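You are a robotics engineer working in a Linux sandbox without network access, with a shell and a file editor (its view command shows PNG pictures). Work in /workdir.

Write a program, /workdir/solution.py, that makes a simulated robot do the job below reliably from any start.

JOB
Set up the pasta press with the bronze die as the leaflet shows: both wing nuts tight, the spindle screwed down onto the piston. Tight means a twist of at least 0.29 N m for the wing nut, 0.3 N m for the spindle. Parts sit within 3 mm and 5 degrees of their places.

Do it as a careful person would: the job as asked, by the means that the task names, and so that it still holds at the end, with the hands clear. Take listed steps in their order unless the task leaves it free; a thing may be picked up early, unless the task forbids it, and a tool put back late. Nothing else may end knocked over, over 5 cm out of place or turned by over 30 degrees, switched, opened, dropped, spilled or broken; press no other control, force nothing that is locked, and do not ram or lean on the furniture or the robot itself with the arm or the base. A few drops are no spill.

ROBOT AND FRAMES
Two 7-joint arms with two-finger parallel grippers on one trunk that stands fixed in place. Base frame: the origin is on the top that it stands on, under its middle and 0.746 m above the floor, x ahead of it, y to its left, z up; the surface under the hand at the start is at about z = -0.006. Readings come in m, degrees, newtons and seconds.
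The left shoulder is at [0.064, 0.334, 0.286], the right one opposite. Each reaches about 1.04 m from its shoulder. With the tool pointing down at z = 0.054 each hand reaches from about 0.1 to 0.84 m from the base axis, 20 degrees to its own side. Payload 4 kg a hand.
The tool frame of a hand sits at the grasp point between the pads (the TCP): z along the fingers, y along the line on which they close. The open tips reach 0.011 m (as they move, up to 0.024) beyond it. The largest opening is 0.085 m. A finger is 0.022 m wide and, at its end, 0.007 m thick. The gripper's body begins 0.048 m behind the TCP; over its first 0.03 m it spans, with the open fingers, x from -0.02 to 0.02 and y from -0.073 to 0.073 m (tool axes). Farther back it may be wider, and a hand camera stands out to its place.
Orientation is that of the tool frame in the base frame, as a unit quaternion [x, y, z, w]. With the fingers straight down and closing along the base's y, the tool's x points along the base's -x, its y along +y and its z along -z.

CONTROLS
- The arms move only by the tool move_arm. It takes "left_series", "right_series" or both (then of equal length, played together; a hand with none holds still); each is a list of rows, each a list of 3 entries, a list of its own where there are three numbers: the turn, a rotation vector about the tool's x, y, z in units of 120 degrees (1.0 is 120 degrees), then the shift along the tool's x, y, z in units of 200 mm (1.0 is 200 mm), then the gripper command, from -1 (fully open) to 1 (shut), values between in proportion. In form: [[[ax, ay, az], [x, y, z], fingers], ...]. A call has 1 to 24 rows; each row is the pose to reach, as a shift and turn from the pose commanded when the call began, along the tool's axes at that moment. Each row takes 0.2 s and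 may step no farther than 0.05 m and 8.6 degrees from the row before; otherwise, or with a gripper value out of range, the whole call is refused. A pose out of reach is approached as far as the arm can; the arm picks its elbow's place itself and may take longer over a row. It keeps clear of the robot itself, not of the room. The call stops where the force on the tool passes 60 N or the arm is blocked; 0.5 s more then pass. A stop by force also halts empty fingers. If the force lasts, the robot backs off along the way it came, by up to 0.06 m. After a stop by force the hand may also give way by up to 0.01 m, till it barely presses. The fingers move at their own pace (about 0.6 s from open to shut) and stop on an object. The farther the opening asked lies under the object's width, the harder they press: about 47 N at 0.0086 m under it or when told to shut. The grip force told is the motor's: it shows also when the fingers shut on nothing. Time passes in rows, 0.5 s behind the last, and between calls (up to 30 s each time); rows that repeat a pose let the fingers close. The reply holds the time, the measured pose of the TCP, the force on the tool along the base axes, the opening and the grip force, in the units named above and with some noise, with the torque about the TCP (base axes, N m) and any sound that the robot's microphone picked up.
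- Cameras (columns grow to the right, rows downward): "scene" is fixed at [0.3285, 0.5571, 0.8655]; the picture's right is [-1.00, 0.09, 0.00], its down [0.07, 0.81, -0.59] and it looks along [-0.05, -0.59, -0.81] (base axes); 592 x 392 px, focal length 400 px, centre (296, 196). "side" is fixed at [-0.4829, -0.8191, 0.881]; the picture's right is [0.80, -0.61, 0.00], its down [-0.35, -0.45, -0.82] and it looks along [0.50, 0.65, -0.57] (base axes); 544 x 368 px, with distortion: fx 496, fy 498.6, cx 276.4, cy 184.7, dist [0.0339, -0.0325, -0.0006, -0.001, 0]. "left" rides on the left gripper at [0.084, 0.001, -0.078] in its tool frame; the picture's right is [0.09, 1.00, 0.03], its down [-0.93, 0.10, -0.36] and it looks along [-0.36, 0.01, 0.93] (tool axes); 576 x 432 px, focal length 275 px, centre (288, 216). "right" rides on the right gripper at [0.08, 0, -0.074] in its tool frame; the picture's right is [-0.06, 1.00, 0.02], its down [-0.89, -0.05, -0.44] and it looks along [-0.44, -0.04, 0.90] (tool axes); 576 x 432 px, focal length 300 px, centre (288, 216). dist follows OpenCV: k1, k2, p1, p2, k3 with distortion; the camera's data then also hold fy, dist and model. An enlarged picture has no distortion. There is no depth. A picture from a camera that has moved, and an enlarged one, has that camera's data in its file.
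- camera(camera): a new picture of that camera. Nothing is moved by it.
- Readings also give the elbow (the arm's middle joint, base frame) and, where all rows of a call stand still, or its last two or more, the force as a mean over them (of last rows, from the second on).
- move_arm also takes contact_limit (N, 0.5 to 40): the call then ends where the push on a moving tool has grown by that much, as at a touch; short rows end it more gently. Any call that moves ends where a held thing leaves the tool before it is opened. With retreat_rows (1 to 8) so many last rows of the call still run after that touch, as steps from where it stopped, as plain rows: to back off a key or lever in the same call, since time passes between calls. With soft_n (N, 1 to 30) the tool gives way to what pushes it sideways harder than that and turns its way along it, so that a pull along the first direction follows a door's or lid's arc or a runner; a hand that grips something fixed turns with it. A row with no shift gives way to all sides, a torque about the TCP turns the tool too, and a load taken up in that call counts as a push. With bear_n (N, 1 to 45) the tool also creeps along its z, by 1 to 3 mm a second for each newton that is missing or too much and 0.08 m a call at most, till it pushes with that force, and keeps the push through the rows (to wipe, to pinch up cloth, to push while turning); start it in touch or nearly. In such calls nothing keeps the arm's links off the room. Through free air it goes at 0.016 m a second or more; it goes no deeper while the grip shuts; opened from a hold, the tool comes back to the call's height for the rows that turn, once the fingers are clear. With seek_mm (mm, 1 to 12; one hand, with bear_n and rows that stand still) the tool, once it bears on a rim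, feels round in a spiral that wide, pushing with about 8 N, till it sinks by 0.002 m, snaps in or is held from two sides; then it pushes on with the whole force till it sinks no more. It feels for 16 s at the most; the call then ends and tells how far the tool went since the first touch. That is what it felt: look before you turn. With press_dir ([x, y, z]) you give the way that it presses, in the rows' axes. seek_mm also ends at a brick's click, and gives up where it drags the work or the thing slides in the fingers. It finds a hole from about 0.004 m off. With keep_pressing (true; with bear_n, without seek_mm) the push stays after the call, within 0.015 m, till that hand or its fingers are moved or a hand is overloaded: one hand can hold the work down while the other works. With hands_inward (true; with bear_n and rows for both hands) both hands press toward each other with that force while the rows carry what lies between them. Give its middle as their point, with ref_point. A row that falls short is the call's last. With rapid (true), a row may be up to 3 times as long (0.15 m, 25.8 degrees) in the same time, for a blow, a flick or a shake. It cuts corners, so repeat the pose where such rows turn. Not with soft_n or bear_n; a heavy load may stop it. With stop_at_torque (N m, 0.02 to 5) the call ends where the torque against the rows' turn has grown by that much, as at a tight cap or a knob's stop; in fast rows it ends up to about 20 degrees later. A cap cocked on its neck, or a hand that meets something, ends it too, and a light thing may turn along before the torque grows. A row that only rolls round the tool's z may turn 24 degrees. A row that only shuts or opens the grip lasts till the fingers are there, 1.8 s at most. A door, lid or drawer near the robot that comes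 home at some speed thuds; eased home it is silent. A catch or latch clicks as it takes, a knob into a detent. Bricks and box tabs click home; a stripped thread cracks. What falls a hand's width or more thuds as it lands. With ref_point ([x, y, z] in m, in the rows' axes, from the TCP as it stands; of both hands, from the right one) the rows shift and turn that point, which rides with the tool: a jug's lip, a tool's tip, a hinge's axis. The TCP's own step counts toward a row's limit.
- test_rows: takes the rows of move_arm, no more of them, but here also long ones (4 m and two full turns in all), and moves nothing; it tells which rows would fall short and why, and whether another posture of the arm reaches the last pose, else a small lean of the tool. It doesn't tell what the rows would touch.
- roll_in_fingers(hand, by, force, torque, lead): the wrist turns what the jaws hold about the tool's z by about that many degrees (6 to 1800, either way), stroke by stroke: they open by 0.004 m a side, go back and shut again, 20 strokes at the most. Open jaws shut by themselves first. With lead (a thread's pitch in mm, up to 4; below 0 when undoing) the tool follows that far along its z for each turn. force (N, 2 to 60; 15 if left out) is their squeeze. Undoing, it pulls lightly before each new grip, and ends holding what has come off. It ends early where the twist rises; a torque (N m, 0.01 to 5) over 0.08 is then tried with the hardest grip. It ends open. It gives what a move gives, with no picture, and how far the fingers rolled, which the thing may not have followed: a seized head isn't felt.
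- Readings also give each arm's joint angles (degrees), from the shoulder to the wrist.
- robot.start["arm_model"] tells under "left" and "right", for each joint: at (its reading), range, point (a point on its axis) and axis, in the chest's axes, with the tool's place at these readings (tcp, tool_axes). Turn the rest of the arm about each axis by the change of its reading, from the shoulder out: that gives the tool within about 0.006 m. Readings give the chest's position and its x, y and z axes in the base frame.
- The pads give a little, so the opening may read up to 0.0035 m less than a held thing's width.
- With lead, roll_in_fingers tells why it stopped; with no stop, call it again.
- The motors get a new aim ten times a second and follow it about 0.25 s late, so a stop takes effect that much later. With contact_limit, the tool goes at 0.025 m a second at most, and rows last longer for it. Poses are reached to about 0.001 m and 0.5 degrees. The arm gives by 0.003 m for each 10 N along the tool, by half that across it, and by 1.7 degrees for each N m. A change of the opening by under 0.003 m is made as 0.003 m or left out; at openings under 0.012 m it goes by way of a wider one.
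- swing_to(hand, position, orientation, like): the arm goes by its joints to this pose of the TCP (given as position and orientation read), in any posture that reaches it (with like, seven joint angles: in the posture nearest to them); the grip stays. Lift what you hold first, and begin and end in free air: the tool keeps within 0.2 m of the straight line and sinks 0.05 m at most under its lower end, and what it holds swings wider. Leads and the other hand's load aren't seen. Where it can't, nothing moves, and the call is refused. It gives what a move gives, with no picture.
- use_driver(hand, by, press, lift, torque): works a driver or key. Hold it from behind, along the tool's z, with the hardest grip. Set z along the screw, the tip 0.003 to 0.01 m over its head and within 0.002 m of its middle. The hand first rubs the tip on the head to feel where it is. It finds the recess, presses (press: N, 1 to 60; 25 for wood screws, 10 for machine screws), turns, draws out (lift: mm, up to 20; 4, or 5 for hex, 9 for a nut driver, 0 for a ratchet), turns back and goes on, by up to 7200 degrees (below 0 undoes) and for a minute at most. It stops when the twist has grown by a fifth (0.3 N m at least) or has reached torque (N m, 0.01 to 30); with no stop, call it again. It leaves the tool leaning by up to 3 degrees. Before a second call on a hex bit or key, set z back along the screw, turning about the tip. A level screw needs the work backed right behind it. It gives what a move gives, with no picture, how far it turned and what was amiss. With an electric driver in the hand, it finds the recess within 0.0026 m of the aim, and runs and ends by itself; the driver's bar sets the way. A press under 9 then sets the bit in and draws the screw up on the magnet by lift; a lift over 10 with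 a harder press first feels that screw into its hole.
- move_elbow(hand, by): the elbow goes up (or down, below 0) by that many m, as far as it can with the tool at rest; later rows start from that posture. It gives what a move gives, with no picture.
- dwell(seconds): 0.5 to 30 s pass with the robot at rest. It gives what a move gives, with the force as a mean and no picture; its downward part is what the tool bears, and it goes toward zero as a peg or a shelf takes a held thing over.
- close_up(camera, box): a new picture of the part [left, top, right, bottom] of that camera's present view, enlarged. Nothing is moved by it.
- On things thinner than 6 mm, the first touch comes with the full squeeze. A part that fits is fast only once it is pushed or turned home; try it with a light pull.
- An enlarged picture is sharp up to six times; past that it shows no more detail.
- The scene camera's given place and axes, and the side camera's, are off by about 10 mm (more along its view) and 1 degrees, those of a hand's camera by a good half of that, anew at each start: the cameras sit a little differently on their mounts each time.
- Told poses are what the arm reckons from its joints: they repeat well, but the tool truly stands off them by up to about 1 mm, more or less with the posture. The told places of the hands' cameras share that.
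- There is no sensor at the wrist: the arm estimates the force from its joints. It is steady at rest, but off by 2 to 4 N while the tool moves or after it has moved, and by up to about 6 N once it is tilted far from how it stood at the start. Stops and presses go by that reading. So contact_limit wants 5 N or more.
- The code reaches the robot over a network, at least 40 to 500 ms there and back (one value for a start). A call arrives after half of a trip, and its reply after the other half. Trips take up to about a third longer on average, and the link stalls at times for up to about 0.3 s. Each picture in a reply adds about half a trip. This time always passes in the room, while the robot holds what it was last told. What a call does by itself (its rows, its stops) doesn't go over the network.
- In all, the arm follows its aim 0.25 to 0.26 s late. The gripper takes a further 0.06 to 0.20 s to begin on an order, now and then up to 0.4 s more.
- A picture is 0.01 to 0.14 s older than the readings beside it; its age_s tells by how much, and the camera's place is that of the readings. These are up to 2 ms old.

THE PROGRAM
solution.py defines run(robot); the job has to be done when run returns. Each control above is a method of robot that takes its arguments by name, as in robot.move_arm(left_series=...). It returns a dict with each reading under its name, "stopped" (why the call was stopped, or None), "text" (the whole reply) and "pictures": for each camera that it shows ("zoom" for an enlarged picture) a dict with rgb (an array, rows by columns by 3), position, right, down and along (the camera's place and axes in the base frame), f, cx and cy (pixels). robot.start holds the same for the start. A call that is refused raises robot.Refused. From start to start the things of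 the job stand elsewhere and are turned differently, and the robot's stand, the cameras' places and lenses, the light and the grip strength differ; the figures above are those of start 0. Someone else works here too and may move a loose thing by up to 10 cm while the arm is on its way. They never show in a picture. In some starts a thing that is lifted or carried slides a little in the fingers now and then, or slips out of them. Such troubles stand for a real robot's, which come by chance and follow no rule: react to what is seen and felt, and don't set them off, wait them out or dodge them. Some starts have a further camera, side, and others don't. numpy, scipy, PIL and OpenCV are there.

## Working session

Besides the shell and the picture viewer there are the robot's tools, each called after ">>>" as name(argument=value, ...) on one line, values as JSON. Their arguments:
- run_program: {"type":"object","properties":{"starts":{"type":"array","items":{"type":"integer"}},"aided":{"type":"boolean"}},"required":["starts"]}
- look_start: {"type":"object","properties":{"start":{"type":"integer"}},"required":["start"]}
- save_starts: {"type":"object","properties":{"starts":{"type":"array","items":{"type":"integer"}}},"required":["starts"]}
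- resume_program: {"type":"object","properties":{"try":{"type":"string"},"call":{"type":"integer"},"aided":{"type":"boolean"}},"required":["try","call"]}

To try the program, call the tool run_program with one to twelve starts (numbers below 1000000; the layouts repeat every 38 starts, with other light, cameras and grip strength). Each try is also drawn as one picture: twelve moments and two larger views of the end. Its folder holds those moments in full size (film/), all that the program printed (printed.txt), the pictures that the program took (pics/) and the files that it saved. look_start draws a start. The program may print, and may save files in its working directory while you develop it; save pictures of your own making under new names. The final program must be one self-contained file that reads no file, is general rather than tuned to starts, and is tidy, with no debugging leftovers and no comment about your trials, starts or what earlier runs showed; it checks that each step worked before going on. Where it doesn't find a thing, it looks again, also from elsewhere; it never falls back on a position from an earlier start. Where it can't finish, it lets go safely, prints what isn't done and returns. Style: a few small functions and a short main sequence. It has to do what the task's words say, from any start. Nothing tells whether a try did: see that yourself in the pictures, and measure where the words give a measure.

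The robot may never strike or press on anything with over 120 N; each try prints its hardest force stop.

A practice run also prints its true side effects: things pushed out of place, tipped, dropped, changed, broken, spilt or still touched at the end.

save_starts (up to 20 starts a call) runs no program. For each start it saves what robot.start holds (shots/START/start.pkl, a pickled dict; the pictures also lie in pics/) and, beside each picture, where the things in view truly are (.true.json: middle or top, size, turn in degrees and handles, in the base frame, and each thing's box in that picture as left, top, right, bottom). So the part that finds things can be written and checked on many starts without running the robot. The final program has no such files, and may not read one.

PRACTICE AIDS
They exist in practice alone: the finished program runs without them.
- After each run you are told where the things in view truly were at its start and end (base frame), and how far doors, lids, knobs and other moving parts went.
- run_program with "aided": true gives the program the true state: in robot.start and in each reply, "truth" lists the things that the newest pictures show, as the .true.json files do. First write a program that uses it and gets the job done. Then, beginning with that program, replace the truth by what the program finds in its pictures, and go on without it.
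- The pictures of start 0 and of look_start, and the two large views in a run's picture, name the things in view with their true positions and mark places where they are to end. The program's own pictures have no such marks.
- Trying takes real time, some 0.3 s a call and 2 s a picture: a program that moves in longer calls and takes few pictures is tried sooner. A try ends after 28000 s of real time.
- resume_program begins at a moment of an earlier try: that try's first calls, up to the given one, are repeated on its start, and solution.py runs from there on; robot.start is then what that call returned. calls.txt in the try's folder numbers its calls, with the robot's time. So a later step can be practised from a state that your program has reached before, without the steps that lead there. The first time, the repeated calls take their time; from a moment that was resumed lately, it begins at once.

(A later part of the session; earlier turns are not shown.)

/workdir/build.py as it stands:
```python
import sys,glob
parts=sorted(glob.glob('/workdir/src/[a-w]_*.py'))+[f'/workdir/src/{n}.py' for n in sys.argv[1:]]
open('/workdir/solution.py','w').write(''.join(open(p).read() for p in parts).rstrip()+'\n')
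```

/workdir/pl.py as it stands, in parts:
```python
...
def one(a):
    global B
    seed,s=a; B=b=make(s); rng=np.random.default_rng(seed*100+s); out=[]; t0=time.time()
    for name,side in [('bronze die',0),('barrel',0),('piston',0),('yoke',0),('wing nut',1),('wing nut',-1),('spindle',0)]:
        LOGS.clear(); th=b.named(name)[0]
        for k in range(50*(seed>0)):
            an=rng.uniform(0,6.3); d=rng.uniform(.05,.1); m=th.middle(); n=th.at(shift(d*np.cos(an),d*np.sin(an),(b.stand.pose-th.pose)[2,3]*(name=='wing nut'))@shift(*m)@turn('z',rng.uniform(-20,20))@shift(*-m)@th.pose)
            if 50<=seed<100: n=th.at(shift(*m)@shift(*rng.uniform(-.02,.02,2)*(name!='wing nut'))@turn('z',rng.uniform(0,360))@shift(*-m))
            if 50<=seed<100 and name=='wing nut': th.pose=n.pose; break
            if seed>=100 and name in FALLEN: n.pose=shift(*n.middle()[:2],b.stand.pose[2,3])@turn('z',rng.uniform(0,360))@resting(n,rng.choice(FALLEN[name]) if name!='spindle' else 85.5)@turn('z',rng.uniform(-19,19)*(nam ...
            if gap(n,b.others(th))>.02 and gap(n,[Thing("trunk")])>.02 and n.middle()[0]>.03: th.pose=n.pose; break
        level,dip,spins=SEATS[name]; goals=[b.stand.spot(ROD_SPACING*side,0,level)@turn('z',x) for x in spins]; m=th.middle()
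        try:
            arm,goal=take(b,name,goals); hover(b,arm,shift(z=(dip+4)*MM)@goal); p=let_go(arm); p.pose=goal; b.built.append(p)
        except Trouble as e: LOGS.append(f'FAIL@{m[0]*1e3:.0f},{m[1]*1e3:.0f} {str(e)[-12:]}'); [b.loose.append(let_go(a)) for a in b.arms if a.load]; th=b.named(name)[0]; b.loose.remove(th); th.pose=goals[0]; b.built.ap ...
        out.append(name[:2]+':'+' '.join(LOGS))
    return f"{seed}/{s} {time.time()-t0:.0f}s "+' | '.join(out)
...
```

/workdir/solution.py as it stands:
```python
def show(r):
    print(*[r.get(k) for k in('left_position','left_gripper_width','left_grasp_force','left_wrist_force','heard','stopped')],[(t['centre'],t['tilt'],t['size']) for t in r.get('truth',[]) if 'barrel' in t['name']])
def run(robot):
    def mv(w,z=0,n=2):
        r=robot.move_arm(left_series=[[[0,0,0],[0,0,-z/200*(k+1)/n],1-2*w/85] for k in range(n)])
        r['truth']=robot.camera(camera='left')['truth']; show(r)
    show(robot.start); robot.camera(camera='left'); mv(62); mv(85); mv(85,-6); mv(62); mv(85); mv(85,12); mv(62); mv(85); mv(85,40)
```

```bash
cd /workdir; cat src/e_bench.py
```

```text
# ---------------------------------------------------------------- the bench

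HALF_ROUND, ALL_ROUND = range(0, 180, 4), range(0, 360, 6)

# The distances, yaws and pitches from which each camera looks at the stand.
STAND_VIEWS = [(0.32, 0, 30), (0.34, 20, -20), (0.27, 60, 0), (0.34, 135, -20), (0.3, 150, 20), (0.27, 195, 0), (0.27, 260, 0)]

# The tilts at which a thing may rest, each with the turns that are worth trying.
FACES = {
    "stand": {0: HALF_ROUND},
    "leaflet": {0: range(-24, 25, 2)},
    "block": {0: HALF_ROUND},
    "barrel": {0: [0]},
    "yoke": {0: HALF_ROUND},
    "bronze die": {0: [0]},
    "spindle": {0: HALF_ROUND, 85.5: ALL_ROUND},
    "piston": {0: [0]},
    "steel die": {0: [0]},
    "wing nut": {0: HALF_ROUND},
}

# The further tilts at which it may come to rest after a fall.
FALLEN = {"barrel": [92], "yoke": [90, 112], "wing nut": [90], "spindle": [180]}

# The level of the flat top on which another thing may lie.
TOPS = {"block": 34, "stand": 56, "barrel": 76, "yoke": 12}


def resting_tilts(thing):
    return [*FACES[thing.name], *FALLEN.get(thing.name, [])]


def resting(thing, angle):
    """The pose of a thing that lies on the ground at that tilt."""
    points = thing.at(turn("x", angle)).points()
    return shift(y=-points[:, 1].mean(), z=-points[:, 2].min()) @ turn("x", angle) if angle else shift()


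def faces(thing, fallen=False):
    """The poses in which a thing may rest, with their turns."""
    more = itertools.product(FALLEN.get(thing.name, []) if fallen else [], np.reshape(ALL_ROUND, (6, -1)))
    return [(resting(thing, angle), yaws) for angle, yaws in [*FACES[thing.name].items(), *more]]


def find_sized(plan_view, name, sizes, others=()):
    """The best find of a thing whose size is not known."""
    things = [Thing(name, size=size) for size in sizes]
    return max((plan_view.find(thing, faces(thing), others) for thing in things), key=lambda find: find[0])[1]


class Bench:
    """The two arms, and what they have seen of the things on the table."""

    def __init__(self, robot):
        self.arms = [Arm(robot, "left"), Arm(robot, "right")]
        self.stand = Thing("stand", shift(0.3, -0.1, -0.006) @ turn("z", 90))
        self.fixed, self.built, self.loose = [], [], []

    @property
    def table(self):
        """The table top with the walls and stores round it; the stand is bolted square to it."""
        return Thing("table", self.stand.pose @ turn("z", -90))

    def others(self, thing=None):
        return [other for other in self.fixed + self.built + self.loose if other is not thing]

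    def partner(self, arm):
        return self.arms[arm is self.arms[0]]

    def arms_for(self, point):
        """Both arms, first the one that reaches the point with more ease."""
        return sorted(self.arms, key=lambda arm: abs(norm((point - arm.shoulder)[:2]) - 0.35))

    def obstacles(self, thing=None):
        return [self.table, Thing("trunk"), *self.others(thing)]

    def rest(self, arm):
        return pointing_down([0.38, self.stand.pose[1, 3] + 0.46 * arm.sign, 0.38], 90 * arm.sign)

    def park(self, arm):
        if apart(arm.pose, self.rest(arm)) > 0.02:
            self.fly(arm, self.rest(arm))
            arm.swing(self.rest(arm))

    def risk(self, bodies, passage, descent):
        """How much room the bodies lack, summed over a passage; endless if they would touch something."""
        total = 0.0
        for count, pose in enumerate(passage + descent):
            room = min(gap(body.at(pose @ body.pose), self.obstacles()) for body in bodies)
            if room < 0.5 * MM:
                return np.inf
            total += max(0.02 - room, 0) if count < len(passage) else 0
        return total

    def clear_ways(self, arm, goal, bodies):
        """The ways to a goal that have ample room, lowest first; then the tighter ones."""
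        tight = []
        for rise, passage, descent in arm.ways(goal):
            risk = self.risk(bodies, passage, descent) if all(map(arm.reaches, passage[2:-2])) else np.inf
            if risk == 0:
                yield rise, passage + descent
            elif risk < np.inf:
                tight.append((risk, rise, passage + descent))
        yield from (way[1:] for way in sorted(tight, key=lambda way: way[0]))

    def fly(self, arm, goal, opening=FULLY_OPEN):
        """Takes the hand to the goal; empty fingers go to that opening once they are up."""
        bodies = [hand_shape(arm.opening), arm.load] if arm.load else [hand_shape(opening)]
        for rise, onward in self.clear_ways(arm, goal, bodies):
            if arm.can_follow(rise + onward):
                if arm.load or arm.grip == opening:
                    return arm.go(rise + onward)
                arm.go(rise)
                arm.set_grip(opening)
                return arm.go(onward)
        self.unwind(arm)
        raise Trouble(f"the {arm.side} arm finds no clear way")

    def unwind(self, arm):
        """Lifts the hand into free air, and there brings the arm back into its usual posture."""
        arm.run(line(arm.pose, shift(z=0.38 - arm.pose[2, 3]) @ arm.pose), contact_limit=20)
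        if arm.pose[2, 3] > 0.28:
            arm.swing(arm.eased(arm.pose, 0.38))

    def travel(self, arm, goal, opening=FULLY_OPEN):
        self.park(self.partner(arm))
        self.fly(arm, goal, opening)

    def can_follow(self, arm, *stops):
        self.park(self.partner(arm))
        return arm.can_follow(arm.arc(arm.pose, *stops))

    def view(self, arms, target, distance, yaw, pitch, width=None):
        """A picture of the target, from as near to the wished direction as one of the arms can get."""
        changes = sorted(itertools.product(range(-180, 180, 20), range(-30, 31, 10)), key=norm)
        for arm, (more_yaw, more_pitch) in itertools.product(arms, changes):
            pose = arm.viewpoint(target, distance, yaw + more_yaw, pitch + more_pitch)
            if arm.reaches(pose) and gap(arm.hand.at(pose), self.obstacles()) > 0.03 and self.can_follow(arm, pose):
                self.travel(arm, pose)
                return arm.look(target, width)
        raise Trouble("there is no way to look")

    def find_stand(self):
        """Finds the stand, which also gives the parts' size, and calibrates both cameras on it."""
        pictures = [self.view(self.arms, [x, 0, 0], 0.5, 0, 20) for x in (0.4, 0.2)]
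        self.stand = find_sized(Map(pictures, self.stand.pose[:3, 3], (0.22, 0.45), 0.003), "stand", np.arange(0.94, 1.07, 0.03))
        self.fixed = [self.stand]
        for arm, size_freedom in zip(self.arms, (0.03, 0)):
            pictures = [p for p in pictures if p.arm is arm]
            pictures += [self.view([arm], self.stand.spot(z=85)[:3, 3], *view, 0.26) for view in STAND_VIEWS]
            seen = self.stand if size_freedom else self.stand.at(self.stand.pose)
            for slack in (0.018, 0.008, 0.004):
                agreement = fit(seen, pictures, [0.02, 0.02, 0.01, 0, 0, 5, size_freedom] + [0.005] * 3 + [0.6] * 3, slack)
            if agreement < SURE:
                raise Trouble("the stand was not found")
            correction = shift(*(self.stand.pose - seen.pose)[:3, 3])
            arm.offset, arm.last_aim = correction @ arm.offset, correction @ arm.last_aim

    def survey(self):
        """A map of the whole table."""
        middle = self.stand.pose[:3, 3]
        pictures = [self.view([arm], middle + [x, y * arm.sign, 0], 0.48, yaw, pitch) for arm in self.arms[::-1]
                    for x, y, yaw, pitch in [(-0.12, 0.1, 0, 25), (0.1, 0.1, 0, 10), (0.12, 0.33, 30, 15), (-0.08, 0.33, 40, 30)]]
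        return Map(pictures, middle, (0.36, 0.6), 0.002)

    def take_stock(self):
        """Finds the leaflet, which leans behind the stand, and then the things round it."""
        table = self.survey()
        foreground = Thing("foreground", self.table.pose, solids=[box(400, 900, 0, 1, at=(-290, 0, 0))])
        self.fixed = [self.stand, find_sized(table, "leaflet", np.arange(0.93, 1.18, 0.03), [foreground])]
        for name in ("block", "barrel", "yoke", "bronze die", "spindle", "piston", "steel die"):
            thing = Thing(name, size=self.stand.size)
            self.loose.append(table.find(thing, faces(thing), self.others())[1])

    def named(self, name):
        return [thing for thing in self.loose if thing.name == name]

    def close_views(self, point, reach):
        """A map of the table round a point."""
        middle = np.r_[point[:2], self.stand.pose[2, 3]]
        pictures = [self.view(self.arms_for(point), middle + [0, 0, 0.02], 0.35, yaw, pitch, 2.7 * reach) for yaw, pitch in [(10, 30), (150, 10)]]
        return Map(pictures, middle, (reach, reach), reach / 110)

    def refit(self, thing, pictures, lean, slack=0.005, rise=0.003, spins=SMALL_SPINS):
        """Tells whether a thing is about where it should be; if so, notes its exact pose."""
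        lean = 4 if tilt(thing.pose) > 20 else lean
        return recognise(thing, pictures, [0.004, 0.004, rise, lean, lean, 6], slack, self.others(thing), spins=spins)

    def refit_along(self, thing, pictures, rises):
        """Tells whether a thing is where it should be, if perhaps higher or lower; if so, notes its exact pose."""
        start, sightings = thing.pose, [(0, thing.pose)]
        for rise in rises:
            thing.pose = shift(z=rise) @ start
            sightings.append((self.refit(thing, pictures, 3), thing.pose))
        agreement, thing.pose = max(sightings, key=lambda sighting: sighting[0])
        return agreement > 0

    def guesses(self, near, thing, supports):
        """The best find in a map for each way in which a thing may lie on the table or on one of the supports."""
        for face, yaws in faces(thing, fallen=True):
            yield near.find(thing, [(face, yaws)], self.others(thing))
            for support in supports:
                top = support.spot(z=TOPS[support.name])[2, 3]
                higher = [other for other in self.others(thing) if other.pose[2, 3] > top - 3 * MM]
                yield near.find(thing, [(shift(z=top - near.floor) @ face, yaws)], higher, support)

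    def find_in(self, near, thing, supports=()):
        """Seeks a thing in a map from close by; if it is there, notes its pose."""
        finds = self.guesses(near, thing, [*self.named("block"), *supports])
        best = 0, thing.pose
        for score, found in sorted(finds, key=lambda find: -find[0]):
            if score > max(best[0], 0.15):
                thing.pose = found.pose
                agreement = (self.refit(thing, near.pictures, 0, 0.003, 0.001)
                             or 0.8 * self.refit(thing, [near.pictures[-1].arm.sight(thing)], 0, 0.003, 0.001))
                best = max(best, (score * agreement ** 2, thing.pose), key=lambda sighting: sighting[0])
        thing.pose = best[1]
        return best[0] > 0

    def locate(self, thing):
        """Finds a thing near where it was last seen, or else anywhere on the table, the block or the press."""
        near = self.close_views(thing.middle(), 0.17)
        if self.find_in(near, thing) or self.refit(thing, near.pictures, 3):
            return
        table, ruled_out = self.survey(), []
        for _ in range(4):
            _, guess = table.find(thing, faces(thing, fallen=True), self.others(thing) + ruled_out)
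            if self.find_in(self.close_views(guess.middle(), 0.12), thing):
                return
            ruled_out.append(Thing("ruled out", shift(*guess.middle()), solids=[rod(80, 0, 1)]))
        if any(self.find_in(self.close_views(block.middle(), 0.14), thing) for block in self.named("block")):
            return
        near, press = self.close_views(self.stand.middle(), 0.15), [part for part in [self.stand, *self.built] if part.name in TOPS]
        if not (self.find_in(near, thing, press) or self.refit_along(thing, near.pictures, np.arange(-0.048, 0, 0.008))):
            raise Trouble(f"the {thing.name} was not found")

    def find_nuts(self):
        block, = self.named("block")
        near = self.close_views(block.middle(), 0.12)
        for _ in BOTH:
            nut = Thing("wing nut", block.pose, block.size)
            if not self.find_in(near, nut):
                self.locate(nut)
            self.loose.append(nut)
```

```bash
cd /workdir; cat src/f_handling.py
```

```text
# ---------------------------------------------------------------- handling

ANY_WAY = range(0, 360, 15)

# Leans of the hand from a part's axis: all of them, and those at which the camera sees the part's top.
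ANY_LEAN, LEANS_IN_SIGHT = range(-135, 136, 5), range(-25, 136, 5)


@dataclass
class Hold:
    """Where a part may be held, in millimetres.

    The tips go past the level by the bite. The hand takes any of the spins round the part, and then the offset.
    """
    level: float
    bite: float
    width: float
    spins: tuple = (90, 270)
    offset: np.ndarray = field(default_factory=shift)


NUT_HUB, WING_TIPS, ONE_WING = Hold(7, 3, 17, (0, 180)), Hold(18, 7, 41), Hold(18, 4, 3.4, (0, 180), shift(-0.01))
SPINDLE_HUB, SHAFT = Hold(80, 9, 26, (0, 180)), [Hold(52, 6, 15), Hold(43, 2.5, 15)]
HOLDS = {
    "bronze die": [Hold(10, 4, 50, ANY_WAY)],
    "barrel": [Hold(66, 10, 56, ANY_WAY)],
    "piston": [Hold(29, 8, 14, ANY_WAY)],
    "yoke": [Hold(7, 4, 44, (0, 180)), Hold(22, 7, 30, ANY_WAY)],
    "wing nut": [WING_TIPS, NUT_HUB, ONE_WING],
    "spindle": [SPINDLE_HUB, *SHAFT],
}
TOPPLED_HOLDS = {
    "barrel": [Hold(45, 10, 54), *(Hold(38, -14, 76, ANY_WAY, turn("z", 90 * s)) for s in BOTH)],
    "yoke": [Hold(27, 6, 30), Hold(32, 6, 30), Hold(32, 4, 30, (70, 110, 250, 290))],
    "wing nut": [WING_TIPS, Hold(13, 4, 41), Hold(13, 2, 41)],
    "spindle": [*SHAFT, Hold(50, 3, 15, (78, 102, 258, 282))],
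}

# The hand stays within MOST_LEAN of straight down. A part set down at a slight tilt settles by itself.
MOST_LEAN, SLIGHT_TILT = 56, 22


def is_handy(pose):
    return tilt(pose) > 180 - MOST_LEAN


def release_opening(width):
    """On a wide part the fingertips toe in and keep hold like tongs, unless they are opened far."""
    return min(max(width + 0.008, 2 * width - 0.01), FULLY_OPEN)


@dataclass
class Grasp:
    """An arm's TCP in the frame of a part, and the part's width there."""
    arm: Arm
    pose: np.ndarray
    width: float

    @property
    def opening(self):
        return self.width + 0.012

    def room(self, thing_pose, obstacles, opening):
        """The hand's clearance on a part at that pose, and on its way to it and up from it."""
        pose = thing_pose @ self.pose
        way = [p for back in (0.012, 0.045, 0.1) for p in (pose @ shift(z=-back), shift(z=back) @ pose)]
        if not (is_handy(pose) and all(map(self.arm.reaches, [pose, *way]))):
            return 0.0
        least = min(gap(hand_shape(width).at(pose), obstacles) for width in (self.width, opening))
        return 0.0 if least < 0.7 * MM else min(0.015, 8 * least, *(gap(hand_shape(opening).at(p), obstacles) for p in way))

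    def merit(self, thing_pose, obstacles, opening):
        """More for room, easy reach and an upright hand; 0 where the grasp is not possible."""
        room, pose = self.room(thing_pose, obstacles, opening), thing_pose @ self.pose
        if room < 0.004:
            return 0.0
        _, reach, _, _, _, roll = self.arm.polar(pose)
        return room / 0.004 - abs(reach - 0.42) / 0.15 - abs(roll) / 400 + tilt(pose) / 10

    def best_goal(self, goals, obstacles):
        """The goal at which this grasp has most merit, or None."""
        merits = [self.merit(goal, obstacles, release_opening(self.width)) for goal in goals]
        return goals[np.argmax(merits)] if any(merits) else None


def rolled(thing):
    """How far a lying thing has rolled about its own axis."""
    return np.degrees(np.arctan2(*thing.pose[2, :2])) if 45 < tilt(thing.pose) < 135 else 0


def grasps(arms, thing, hold, leans):
    level, bite, width = np.array([hold.level, hold.bite, hold.width]) * MM * thing.size
    for lean, spin in itertools.product(leans, hold.spins):
        pose = shift(z=level) @ turn("zy", spin - rolled(thing), 180 + lean) @ shift(z=bite - finger_reach(width)) @ hold.offset
        square = abs(pose[2, 1] * pose[2, 2]) < 0.01
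        if square and is_handy(thing.pose @ pose) and gap(hand_shape(width + 0.003).at(pose), [thing.at(shift())]) > 0.5 * MM:
            yield from (Grasp(arm, pose, width) for arm in arms)


def holds(bench, thing):
    if tilt(thing.pose) > 45:
        return TOPPLED_HOLDS[thing.name]
    among_pegs = thing.name == "wing nut" and thing.pose[2, 3] > bench.stand.pose[2, 3] + 0.02
    return [WING_TIPS, ONE_WING] if among_pegs else HOLDS[thing.name]


def plan(bench, thing, goals, leans):
    """The thing, the best grasp that brings it to one of the goals, and that goal; or None."""
    obstacles = bench.obstacles(thing)
    for hold in holds(bench, thing):
        options = [(grasp.merit(thing.pose, obstacles, grasp.opening), grasp) for grasp in grasps(bench.arms, thing, hold, leans)]
        for merit, grasp in sorted(options, key=lambda option: -option[0]):
            if merit and (goal := grasp.best_goal(goals, obstacles)) is not None:
                stops = [shift(z=up) @ pose @ grasp.pose for pose in (thing.pose, goal) for up in (0.1, 0, 0.1)]
                if bench.can_follow(grasp.arm, *stops):
                    return thing, grasp, goal
    return None


def seize(thing, grasp):
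    """Goes the last short way to a thing and shuts the fingers on it."""
    arm = grasp.arm
    arm.go(line(arm.pose, thing.pose @ grasp.pose, 0.004), contact_limit=TOUCH)
    arm.set_grip(grasp.width - 0.01)
    if abs(arm.opening - grasp.width) > 0.004:
        raise Trouble(f"the fingers missed the {thing.name}")
    arm.load = thing.at(inv(arm.pose) @ thing.pose)


def pick(bench, thing, grasp):
    """Comes up to a thing, looking again at each stage, and lifts it."""
    def confirm(slack):
        seen = bench.refit(thing, [arm.sight(thing)], 0, slack, 0.0005)
        if not seen or gap(arm.hand.at(thing.pose @ grasp.pose), bench.obstacles(thing)) < 0:
            raise Trouble(f"the {thing.name} is no longer where it was")

    arm = grasp.arm
    bench.travel(arm, thing.pose @ grasp.pose @ shift(z=-0.08), grasp.opening)
    confirm(0.008)
    arm.go(line(arm.pose, thing.pose @ grasp.pose @ shift(z=-0.03), 0.015))
    confirm(0.003)
    seize(thing, grasp)
    bench.loose.remove(thing)
    lift(bench, arm)
    check_load(arm, 0.005)


def lift(bench, arm):
    """Raises the load a little: straight up if there is room, else away from what is near."""
    def room(way):
        return min(0.01, *(gap(body.at(way @ body.pose), bench.obstacles()) for body in (arm.hand, arm.carried)))

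    way = max((shift(x, y, 0.04) for x, y in itertools.product((0, 0.01, -0.01), repeat=2)), key=room)
    arm.go(line(arm.pose, way @ arm.pose, 0.012))


def check_load(arm, slack):
    """Notes how the load sits in the fingers; tells whether it was seen there."""
    thing = arm.carried
    lean = np.degrees(np.arctan2(*arm.load.pose[[0, 2], 2]))
    pivot = arm.pose @ shift(z=finger_reach(arm.opening) - 0.005) @ turn("y", lean)
    seen = recognise(thing, [arm.sight(thing)], [0.003, 0.001, 0.0015, 0.5, 3, 5], slack, pivot=pivot)
    arm.load.pose = inv(arm.pose) @ thing.pose
    return seen


def hover(bench, arm, goal):
    """Carries the load to a pose in the air; tells whether it was seen there."""
    bench.travel(arm, shift(z=0.02) @ goal @ inv(arm.load.pose))
    check_load(arm, 0.012)
    for _ in range(3):
        arm.go([goal @ inv(arm.load.pose)])
        seen = check_load(arm, 0.003)
        if tilt(inv(goal) @ arm.carried.pose) < 1.5:
            break
    return seen


def lower(arm, depth):
    """Sinks gently, or rises, till something holds the load back."""
    arm.run(line(arm.aim, shift(z=-depth) @ arm.aim, 1.3 * MM), contact_limit=TOUCH)


def withdraw(arm, distance=0.045):
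    arm.set_grip(release_opening(arm.opening) if arm.load else arm.opening + 0.008)
    arm.load = None
    arm.run(line(arm.pose, arm.pose @ shift(z=-distance), 0.012))


def let_go(arm):
    thing = arm.carried
    withdraw(arm)
    return thing


def free_spots(bench, thing):
    """The few places on the table that have the most room round them."""
    spots = np.array(list(itertools.product(np.arange(0.1, 0.5, 0.01), np.arange(-0.3, 0.3, 0.01), bench.stand.pose[2:3, 3])))
    room = np.min([other.distance(spots + [0, 0, up]) - up / 2 for other in bench.obstacles(thing)[1:] for up in (0.005, 0.12)], axis=0)
    strain = np.max([abs(norm((spots - arm.shoulder)[:, :2], axis=1) - 0.42) for arm in bench.arms], axis=0)
    worth = np.minimum(room, 0.12) - 0.2 * strain
    for _ in range(4):
        spot = spots[worth.argmax()]
        worth[norm(spots - spot, axis=1) < 0.1] = -1
        yield spot


def poses_on(spot, thing, angle):
    face = resting(thing, angle) @ turn("z", rolled(thing))
    return [shift(*spot) @ turn("z", spin) @ face for spin in ANY_WAY]


def put_down(bench, arm, goal):
    hover(bench, arm, shift(z=0.005) @ goal)
    lower(arm, 0.015)
    bench.loose.append(let_go(arm))
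    if tilt(goal) > 1:
        bench.locate(bench.loose[-1])


def set_aside(bench, arm):
    grasp = Grasp(arm, inv(arm.load.pose), arm.opening)
    for spot, angle in itertools.product(free_spots(bench, arm.load), resting_tilts(arm.load)):
        if (goal := grasp.best_goal(poses_on(spot, arm.load, angle), bench.obstacles())) is not None:
            return put_down(bench, arm, goal)
    raise Trouble(f"there is no place for the {arm.load.name}")


def recover(bench):
    """Frees both hands: what they still carry is put down on the table."""
    for arm in bench.arms:
        if arm.load and arm.opening > max(arm.grip + 0.004, MM):
            set_aside(bench, arm)
        elif arm.load:
            bench.loose.append(arm.carried)
            arm.load = None
        elif arm.grip < FULLY_OPEN:
            withdraw(arm)


def plan_standing(bench, thing, spot):
    """A move that leaves a thing upright on that spot, or None."""
    move = plan(bench, thing, poses_on(spot, thing, 0), LEANS_IN_SIGHT if thing.name == "spindle" else ANY_LEAN)
    if not move and thing.name in ("yoke", "wing nut"):
        move = plan(bench, thing, poses_on(spot, thing, SLIGHT_TILT), ANY_LEAN)
    return move


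def plan_lying(bench, thing, spot, angle):
    """A move that lays a toppled thing on that spot, if it can so that it may be stood up next; or None."""
    if tilt(thing.pose) > 135:
        goals = [pose @ turn("z", spin) for pose in poses_on(spot, thing, angle + SLIGHT_TILT) for spin in (0, 180)]
    else:
        goals = [pose for pose in poses_on(spot, thing, angle)[::3] if plan_standing(bench, thing.at(pose), spot)]
    return plan(bench, thing, goals, ANY_LEAN)


def stopovers(bench, thing):
    """Moves that bring a thing nearer to standing where it can be gripped from above."""
    spots = list(free_spots(bench, thing))
    yield from (plan_standing(bench, thing, spot) for spot in spots)
    if tilt(thing.pose) > 45:
        yield from (plan_lying(bench, thing, spot, angle) for spot in spots for angle in resting_tilts(thing) if 45 < angle < 135)


def first(moves):
    return next(filter(None, moves), (None, None, None))


def take(bench, name, goals):
    """Picks up a part from straight above, if need be after moving it; gives the arm and the goal that suits it."""
    for _ in range(5):
        thing, grasp, goal = first(plan(bench, thing, goals, [0]) for thing in bench.named(name))
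        if thing:
            pick(bench, thing, grasp)
            return grasp.arm, goal
        thing, grasp, goal = first(move for thing in bench.named(name) for move in stopovers(bench, thing))
        if not thing:
            break
        pick(bench, thing, grasp)
        put_down(bench, grasp.arm, goal)
    raise Trouble(f"the {name} cannot be gripped")
```

```bash
cd /workdir; cat src/g_job.py; cat src/dev.py
```

```text
# ---------------------------------------------------------------- the job

# The level on the stand at which a part comes to rest, how far it dips in on its way there, and its possible turns.
SEATS = {
    "bronze die": (51, 5, ANY_WAY),
    "barrel": (56, 9, ANY_WAY),
    "piston": (108, 24, ANY_WAY),
    "yoke": (132, 22, (0, 180)),
    "wing nut": (152.5, 1, ANY_WAY),
    "spindle": (163, 1, ANY_WAY),
}
ROD_SPACING, PISTON_HEIGHT = 56, 36

# The pitch of each thread, and a hold on the hub, in which the wings or the bar bear on the fingers if it slips.
THREADS = {"wing nut": (1.5 * MM, NUT_HUB), "spindle": (4 * MM, SPINDLE_HUB)}
MOST_ROLL = 135

# Twists in N m. The arm's estimate may be 0.3 too high, so TIGHT lies well over what the job asks.
SNUG, TIGHT = 0.4, 0.8

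# Pushes in N.
GENTLE, FIRM = 12, 45


def press(arm, poses, force, **options):
    """Bears down through the poses, and eases off again."""
    arm.run(poses, bear_n=force, **options)
    arm.run([arm.aim] * 6, bear_n=6)


def line_up(bench, arm, goal, height):
    """Holds the load at that height over its goal, by a look at both; gives the goal as seen from there."""
    if not hover(bench, arm, shift(z=height) @ goal):
        raise Trouble(f"the {arm.load.name} has slipped")
    stand = bench.stand.at(bench.stand.pose)
    if fit(stand, [arm.look()], [0.002, 0.002], 0.002, [arm.carried, *bench.built]) > SEEN:
        goal = stand.pose @ inv(bench.stand.pose) @ goal
    arm.go([shift(z=height) @ goal @ inv(arm.load.pose)])
    return goal


def seat(bench, arm, goal):
    """Brings the load home, or starts it on its thread; if that fails, it is lifted off again.

    A piston that sticks on its way is left there, as it would lift the barrel.
    """
    def rest():
        return arm.carried.pose[2, 3] - goal[2, 3]

    name = arm.load.name
    dip = SEATS[name][1] * bench.stand.size * MM
    force, leeway = (FIRM, 0.8 * dip) if name == "piston" else (GENTLE, 3.5 * MM)
    goal = line_up(bench, arm, goal, dip + 4 * MM)
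    lower(arm, dip + 12 * MM)
    for push in range(3):
        if rest() > 2 * MM:
            search = {"seek_mm": 4} if push == 1 and rest() > 0.8 * dip else {}
            press(arm, [arm.aim] * 24, force, **search)
    if rest() > leeway:
        arm.go(line(arm.aim, shift(z=dip + 4 * MM) @ arm.aim, 0.005))
    elif name in THREADS:
        arm.twist(MOST_ROLL - arm.roll(arm.pose), 8, arm.load.pose @ turn("x", 180), bear_n=9, stop_at_torque=SNUG)
        lower(arm, -0.008)
    return rest() < leeway


def both_sides(bench, arm, part):
    return [bench.view([arm], part.middle(), 0.25, yaw, -10, 0.16) for yaw in (180, 0)]


def is_home(part, goal):
    x, y, z = (part.pose - goal)[:3, 3]
    return np.hypot(x, y) < 3 * MM and -20 * MM < z < 3 * MM and tilt(part.pose) < 4


def put_in(bench, name, goals):
    """Fetches a part and leaves it at one of the goals; gives the arm and the part."""
    arm, goal = take(bench, name, goals)
    if name in THREADS:
        goal = min(goals, key=lambda goal: (arm.roll(goal @ inv(arm.load.pose)) + MOST_ROLL) % 360)
    if not any(seat(bench, arm, goal) for _ in range(3)):
        raise Trouble(f"the {name} does not go home")
    bench.loose.append(part := let_go(arm))
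    if name not in THREADS:
        part.pose = goal
    return arm, part


def tamp(bench, piston, goal):
    """Presses a sticking piston home with the shut fingertips, leading its stem to the middle."""
    top = piston.spot(z=PISTON_HEIGHT)[:3, 3]
    arm = bench.arms_for(top)[0]
    bench.travel(arm, pointing_down(top + [0, 0, finger_reach(0) + 0.006], 120 * arm.sign), 0)
    lower(arm, 0.012)
    press(arm, [shift(*share * (goal[:2, 3] - top[:2])) @ arm.aim for share in np.linspace(0, 1, 24)], FIRM)
    withdraw(arm)
    piston.pose = goal
    return arm, piston


def install(bench, name, side=0):
    """Puts a part in its place and looks whether it sits there."""
    level, dip, spins = SEATS[name]
    goals = [bench.stand.spot(ROD_SPACING * side, 0, level) @ turn("z", spin) for spin in spins]
    part = min(bench.named(name), key=lambda thing: apart(thing.pose, goals[0]))
    if not is_home(part, goals[0]):
        sticks = name == "piston" and apart(part.pose, goals[0]) < 0.9 * dip * MM
        arm, part = tamp(bench, part, goals[0]) if sticks else put_in(bench, name, goals)
        if not (bench.refit_along(part, both_sides(bench, arm, part), np.arange(0, dip, 8) * MM) and is_home(part, goals[0])):
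            raise Trouble(f"the {name} is not seated")
    bench.loose.remove(part)
    bench.built.append(part)


def stack(bench, *names):
    """Installs those of the parts that are not in place yet, one on the other."""
    for name in names[len(bench.built):]:
        install(bench, name)


def review(bench):
    """Counts the topmost part as loose again if a mishap has knocked it out of its seat."""
    exposed = all(norm((thing.middle() - bench.stand.middle())[:2]) > 0.06 for thing in bench.loose)
    if exposed and bench.built and bench.built[-1].name in ("bronze die", "barrel"):
        part = bench.built[-1]
        goal, pictures = part.pose, both_sides(bench, bench.arms_for(part.middle())[0], part)
        if not (bench.refit(part, pictures, 3) and is_home(part, goal)):
            bench.loose.append(bench.built.pop())
            bench.locate(part)


def gauge(bench, arm, part):
    """Looks how far a threaded part has still to go: all three end level with the yoke's top."""
    yoke = bench.built[3]
    pictures = both_sides(bench, arm, part)
    if not (bench.refit(yoke, pictures, 1) and bench.refit(part, pictures, 0, spins=ALL_SPINS)):
        raise Trouble(f"the {part.name} is not on its thread")
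    return part.pose[2, 3] - yoke.spot(z=TOPS["yoke"])[2, 3]


def wind(bench, arm, part, angle, step, torque):
    """Turns a part down its thread, stroke by stroke; tells whether the twist reached that torque on the way."""
    pitch, hold = THREADS[part.name]
    part.pose = shift(*part.pose[:3, 3]) @ turn("z", to_vector(part.pose)[5])
    for stroke in range(int(angle / 180) + 3):
        grasp = min(grasps([arm], part, hold, [0]), key=lambda g: (arm.roll(part.pose @ g.pose) + MOST_ROLL) % 360)
        if stroke:
            arm.twist(arm.roll(part.pose @ grasp.pose) - arm.roll(arm.pose), 23)
        else:
            bench.travel(arm, shift(z=0.03) @ part.pose @ grasp.pose, grasp.opening)
        seize(part, grasp)
        roll = arm.roll(arm.pose)
        stopped = arm.twist(min(angle, MOST_ROLL - roll), step, bear_n=5, stop_at_torque=torque)
        reached = "torque" in str(stopped) and "torque" in str(arm.twist(15, 1, stop_at_torque=torque))
        turned = arm.roll(arm.pose) - roll
        part.pose, angle = part.pose @ turn("z", -turned) @ shift(z=-pitch * turned / 360), angle - turned
        withdraw(arm, 0.03)
        if reached or angle < 10:
            return reached
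    return False


def run_down(bench, index):
    """Screws a part down till it all but touches; one nut tightened alone would cock the yoke."""
    part = bench.built[index]
    arm = bench.arms_for(part.middle())[0]
    snug = False
    for _ in range(5):
        height = gauge(bench, arm, part)
        angle = 360 * height / THREADS[part.name][0] - 90
        if angle < 60 or (snug and height < 2 * MM):
            return
        snug = wind(bench, arm, part, angle * (0.75 if angle > 720 else 1), 15, SNUG)
    raise Trouble(f"the {part.name} does not run down its thread")


def tighten(bench, index):
    part = bench.built[index]
    arm = bench.arms_for(part.middle())[0]
    run_down(bench, index)
    if not wind(bench, arm, part, 720, 2, TIGHT) or abs(gauge(bench, arm, part)) > 2.5 * MM:
        raise Trouble(f"the {part.name} does not come tight on its seat")


def find_parts(bench):
    bench.loose.clear()
    for arm in bench.arms:
        arm.swing(bench.rest(arm))
    bench.find_stand()
    bench.take_stock()
    bench.find_nuts()


STEPS = [
    ("find the parts", find_parts),
    ("put in the bronze die", stack, "bronze die"),
    ("put on the barrel", stack, "bronze die", "barrel"),
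    ("push in the piston", stack, "bronze die", "barrel", "piston"),
    ("put on the yoke", install, "yoke"),
    ("start the first wing nut", install, "wing nut", 1),
    ("run down the first wing nut", run_down, 4),
    ("start the second wing nut", install, "wing nut", -1),
    ("tighten the second wing nut", tighten, 5),
    ("tighten the first wing nut", tighten, 4),
    ("start the spindle", install, "spindle"),
    ("tighten the spindle", tighten, 6),
]


def attempt(robot, bench, step, *arguments):
    """Tries a step several times; after each failure the hands are freed and its parts are sought again."""
    for tries in range(8):
        try:
            if tries:
                recover(bench)
                for thing in bench.loose:
                    if thing.name in arguments:
                        bench.locate(thing)
                review(bench)
            step(bench, *arguments)
            return True
        except (Trouble, robot.Refused) as trouble:
            print("Trouble:", trouble)
    return False


def stand_clear(bench):
    for arm in bench.arms:
        if arm.load:
            lower(arm, arm.pose[2, 3])
            withdraw(arm)
        bench.park(arm)


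def run(robot):
    bench = Bench(robot)
    steps = list(STEPS)
    while steps and attempt(robot, bench, *steps[0][1:]):
        steps.pop(0)
    attempt(robot, bench, recover)
    attempt(robot, bench, stand_clear)
    print("Not done: " + "; ".join(step[0] for step in steps) if steps else "The press is set up.")




# ---- dev hooks
import pickle, time, os
LOG=[]; FITS=[]; T0=time.time()
def V(p):
    v=to_vector(p); yaw=np.degrees(np.arctan2(p[1,0],p[0,0])); return f"[{v[0]*1e3:.1f} {v[1]*1e3:.1f} {v[2]*1e3:.1f} yaw {yaw:.1f} tilt {tilt(p):.1f}]"
_pi=Picture.__init__
def _pinit(self,data,arm):
    _pi(self,data,arm); self.n=len(LOG)
    LOG.append(dict({k:v for k,v in data.items() if k!='rgb'},jpg=cv2.imencode('.png',data['rgb'])[1],side=arm.side,reply={k:v for k,v in arm.reply.items() if k not in('pictures','text','arm_model')},err=arm.camera_error))
Picture.__init__=_pinit
def TT(t): return (t.name,t.pose.copy(),t.size)
_fit=fit
def fit(thing,pictures,freedom,slack,others=(),pivot=None):
    p0=thing.pose; rec=dict(thing=TT(thing),pics=[p.n for p in pictures],freedom=freedom,slack=slack,others=[TT(o) for o in others if o.name in SHAPES],pivot=pivot)
    q=_fit(thing,pictures,freedom,slack,others,pivot); rec.update(out=TT(thing),q=q); FITS.append(rec)
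    print(f"   fit#{len(FITS)-1} {thing.name} p{[p.n for p in pictures]} q={q:.2f} {V(thing.pose)} moved {((thing.pose-p0)[:3,3]*1e3).round(1)} s={thing.size:.3f}")
    return q
_find=Map.find
def _f(self,thing,*a,**k):
    t=time.time(); r=_find(self,thing,*a,**k); print(f"   find {thing.name} {r[0]:.2f} {V(r[1].pose)} {time.time()-t:.1f}s"); return r
Map.find=_f
class Spy:
    def __init__(s,r): s._r=r; s.n=0; s.t=0; s.side='left'
    def __getattr__(s,k):
        f=getattr(s._r,k)
        if k in('start','Refused'): return f
        def g(**kw):
            s.n+=1; r=f(**kw); s.t=r.get('time',s.t)
            opts={a:b for a,b in kw.items() if not a.endswith('series')}
            if k in('move_arm','roll_in_fingers','dwell') and (opts or r['stopped'] or 'sound' in r['text'] or len(kw.get('left_series') or kw.get('right_series'))==1 and 'holds_tight' in [f.name for f in __import__('traceback').extract_stack()]):
                side=kw.get('hand') or ('left' if 'left_series' in kw else 'right' if 'right_series' in kw else s.side); s.side=side
                p=make_pose(r[side+'_position'],Rotation.from_quat(r[side+'_orientation']))
                extra={a:b for a,b in r.items() if not a.startswith(('left','right','chest','text','pictures','time','stopped','truth'))}
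                print(f"   c{s.n} t{s.t:.0f} {side[0]} {opts} {V(p)} F{r[side+'_wrist_force']} T{r[side+'_torque']} w{r[side+'_gripper_width']*1e3:.1f} g{r[side+'_grasp_force']}",(r['stopped'] or '')[:90],extra or '')
            if k=='test_rows' and 'short' in r['text']: print('   ',r['text'])
            return r
        return g
_ar=Arm.run
def _arun(self,poses,**o):
    r=_ar(self,poses,**o)
    if not o and (r or apart(self.pose,poses[-1])>.002):
        t=self.reply['text']; print(f"   SHORT c{SPY.n} {self.side} want {V(poses[-1])} is {V(self.pose)} q{self.reading('joint angles').round()} model{self.joints_for(self.pose).round()} F{self.reading('wrist_force')} | {t[:t.find('time')][:200]!r}")
    return r
Arm.run=_arun
SNAP={}; BENCH=[]
_bi=Bench.__init__
def _binit(self,robot): _bi(self,robot); BENCH.append(self)
Bench.__init__=_binit
def snap():
    b=BENCH[-1]
    SNAP[SPY.n]=dict(fixed=[TT(t) for t in b.fixed],built=[TT(t) for t in b.built],loose=[TT(t) for t in b.loose],arms=[(a.camera_error,a.offset,a.grip,a.load and TT(a.load),a.mount,a.focal) for a in b.arms])
def restore(robot):
    import base64
    S,st=pickle.loads(base64.b64decode(STATE)); SPY.n=CALL
    b=Bench(type('R',(),dict(start=st)))
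    b.fixed,b.built,b.loose=([Thing(*t) for t in S[k]] for k in('fixed','built','loose')); b.stand=b.fixed[0]
    for a,(a.camera_error,a.cast,a.grip,l,a.mount,a.focal) in zip(b.arms,S['arms']): a.load=l and Thing(*l); a.offset=np.eye(4) if a.cast is None else a.cast; a.robot=robot; a.reply=robot.start
    SPY.start=st
    return b
def _wrap(name):
    f=globals().get(name)
    if not f: return
    def sh(a): return f"{a.name}{V(a.pose)}" if isinstance(a,Thing) else f"grasp {a.arm.side} w{a.width*1e3:.0f} {V(a.pose)}" if type(a).__name__=='Grasp' else V(a) if getattr(a,'shape',0)==(4,4) else ' '.join(map(sh,a)) if isinstance(a,tuple) else f"{a:.5f}" if isinstance(a,float) else str(a) if isinstance(a,(str,int,bool,np.bool_)) or a is None else ''
    def g(*a,**k):
        print(f"> {name} c{SPY.n} t{SPY.t:.0f} r{time.time()-T0:.0f}",sh(a)); snap(); r=f(*a,**k); snap()
        if r is not None: print(f"< {name}",sh(r))
        return r
    globals()[name]=g
for _n in 'pick seat let_go put_down install recover gauge wind run_down tighten'.split(): _wrap(_n)
STEPS=[(s[0],globals()[s[1].__name__],*s[2:]) for s in STEPS]
_run=run
def run(robot):
    global SPY
    SPY=Spy(robot)
    np.set_printoptions(suppress=True,linewidth=200)
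    try: _run(SPY)
    except Exception:
        import traceback; print('CRASH',traceback.format_exc())
    finally:
        st=dict(SPY.start); st['pictures']={k:v for k,v in st['pictures'].items() if k in('left','right')}
        pickle.dump(dict(start=st,pics=LOG,fits=FITS,snap=SNAP),open('log.pkl','wb'))
        for t in BENCH[-1].built: print('BUILT',t.name,apply(inv(BENCH[-1].stand.frame),t.pose[:3,3]).round(1),round(tilt(t.pose),1))
        print('END',f"c{SPY.n} t{SPY.t:.0f} r{time.time()-T0:.0f} cpu{time.process_time():.0f} mem{__import__('resource').getrusage(0).ru_maxrss//1024}")
        print(' '*2500)
```

```bash
cd /workdir && export OMP_NUM_THREADS=1; sed -i "s/@turn('z',rng.uniform(0,360))@shift(\*-m))$/@turn('z',rng.uniform(0,360))@shift(*-m)@th.pose)/" pl.py; grep -n "50<=seed" pl.py; python3 build.py; timeout 570 python3 pl.py 50 > /tmp/pl50.txt 2>&1; cat /tmp/pl50.txt
```

```text
50:            if 50<=seed<100: n=th.at(shift(*m)@shift(*rng.uniform(-.02,.02,2)*(name!='wing nut'))@turn('z',rng.uniform(0,360))@shift(*-m)@th.pose)
51:            if 50<=seed<100 and name=='wing nut': th.pose=n.pose; break
50/0 30s br:r0 | ba:l0 | pi:l0 | yo:r0w42 | wi:l0 | wi:l0 | sp:l0 ->47,-1T86 r30 ->43,3 l0
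50/1 13s br:r0 | ba:l0 | pi:l0 | yo:l0w45 | wi:r0 | wi:r5 ->28,27 r0 | sp:r0
50/2 30s br:r0 | ba:r0 | pi:l0 | yo:r0w30 | wi:r0 | wi:r0 | sp:l0 ->29,-28T86 l30 ->24,-23 l0
50/3 38s br:r5 ->42,4 l0 | ba:l0 | pi:l0 | yo:l0w41 | wi:r0 | wi:r0 | sp:l15 ->37,2T86 l30 ->41,6 l0
50/4 12s br:l0 | ba:r0 (fly 22 stand unreach 2) | pi:r0 | yo:l0w44 | wi:r0 | wi:r0 | sp:r0
50/5 11s br:r0 | ba:l0 | pi:l0 | yo:l0w43 | wi:r0 | wi:r0 | sp:r36 ->14,15 r0
50/6 22s br:r0 | ba:l0 | pi:r5 ->41,5 l0 | yo:(fly 6 trunk unreach 0) l0w31 | wi:r0 | wi:r0 | sp:r0
50/7 13s br:r0 | ba:r0 | pi:l0 | yo:l0w41 | wi:l0 | wi:r0 | sp:l30 ->45,0 l0
50/8 23s br:l0 | ba:l0 | pi:r0 | yo:r0w45 | wi:l0 | wi:r25 ->37,-19 r0 | sp:l30 ->37,-19 r0
50/9 32s br:l0 | ba:l0 | pi:r0 | yo:r0w41 | wi:r0 | wi:r0 | sp:l0 ->43,-5T86 l30 ->43,1 l0
50/10 22s br:r0 | ba:l20 ->46,7 l0 | pi:l0 | yo:l0w43 | wi:r0 | wi:r0 | sp:l30 ->22,-17 l0
50/11 24s br:r5 ->26,29 r0 | ba:r0 | pi:l0 | yo:r0w44 | wi:r0 | wi:r0 | sp:r36 ->49,1 l0
50/12 31s br:r0 | ba:r0 | pi:r0 | yo:l0w41 | wi:r0 | wi:r10 ->30,15 r0 | sp:r0 ->36,15T86 r30 ->30,15 r0
50/13 12s br:r0 (fly 14 stand unreach 1) | ba:r0 | pi:r0 | yo:r0w42 | wi:r0 | wi:r0 | sp:r30 ->47,0 r0
50/14 17s br:r0 | ba:r0 | pi:r0 | yo:l0w42 | wi:l0 | wi:r0 | sp:l30 ->42,0 l0
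50/15 31s br:r0 | ba:l0 | pi:l0 | yo:l0w43 | wi:r0 | wi:r0 | sp:r4 ->23,32T86 r30 ->28,27 r0
50/16 12s br:r0 | ba:l0 | pi:r0 | yo:r0w42 | wi:r0 | wi:r0 | sp:l30 ->43,1 l0
50/17 13s br:l0 | ba:r0 | pi:l0 | yo:(fly 25 stand unreach 1) l0w44 (fly 24 stand unreach 3) | wi:r0 | wi:r0 | sp:r30 ->28,27 r0
50/18 15s br:l0 | ba:r0 | pi:r0 | yo:l0w42 | wi:l0 | wi:r0 | sp:l30 ->43,0 l0
50/19 20s br:r0 | ba:l10 ->42,-1 r0 | pi:l0 | yo:l0w42 | wi:r0 | wi:r0 | sp:l30 ->21,-16 l0
```

```bash
cd /workdir; python3 build.py dev && python3 -c "import ast;ast.parse(open('solution.py').read())" && grep -c . solution.py; grep -n "x_wing\|ONE_WING\]" solution.py; cat sm.sh lg.sh
```

```text
1240
958:    "wing nut": [WING_TIPS, NUT_HUB, ONE_WING],
1033:    return [WING_TIPS, ONE_WING] if among_pegs else HOLDS[thing.name]
#!/bin/bash
# short summary of runs: sm.sh 028
for d in /workdir/runs/$1*; do echo "== $(basename $d)"; grep "Trouble\|CRASH\|Error\|^END\|Not done\|set up\|seek_mm\|< seat False\|sound\|left the tool" $d/printed.txt | sed "s/ F\[.*g[0-9.]* / /; s/stopped in row [0-9]* ([a-z]* hand)://; s/{'bear_n': \([0-9]*\), 'seek_mm': 4}/seek\1/" | cut -c1-150; grep "^< gauge" $d/printed.txt | awk '{printf "%.2f ",$3*1000} END{print ""}'; grep ^BUILT $d/printed.txt | cut -c7- | tr -s ' ' | tr '\n' ';'; echo; done
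#!/bin/bash
# compact log view (runs of fits on the same pictures are folded to the best): lg.sh RUN [extra grep -v pattern]
python3 - /workdir/runs/$1/printed.txt <<'P' | grep -v "find \|stand p\|^  File\|^    [a-z~^ ]\|^< plan\|^> let_go\|^> plan${2:+\\|$2}" | sed "s/stopped in row \([0-9]*\) ([a-z]* hand): the force on the tool changed.*/STOP\1/; s/ s=[01]\.[0-9]*//; s/{'contact_limit': 8}/cl/; s/ yaw / y/g; s/ tilt / t/g; s/{'bear_n': 5, 'stop_at_torque': /b/; s/{'stop_at_torque': /s/; s/stopped in row \([0-9]*\) ([a-z]* hand): the torque grew.*/TORQ\1/" | tr -s ' ' | cut -c1-170
import sys,re,itertools
def key(l):
    m=re.match(r'\s+fit#\d+ (.*? p\[.*?\]) q=',l); return m[1] if m else object()
for k,g in itertools.groupby(open(sys.argv[1]),key):
    g=list(g); best=g[0]
    if len(g)>1:
        q=lambda l:float(re.search(r'q=([-\d.]+)',l)[1])
        for l in g:
            if q(l)>q(best)+.02: best=l
    print(best,end='')
P
```

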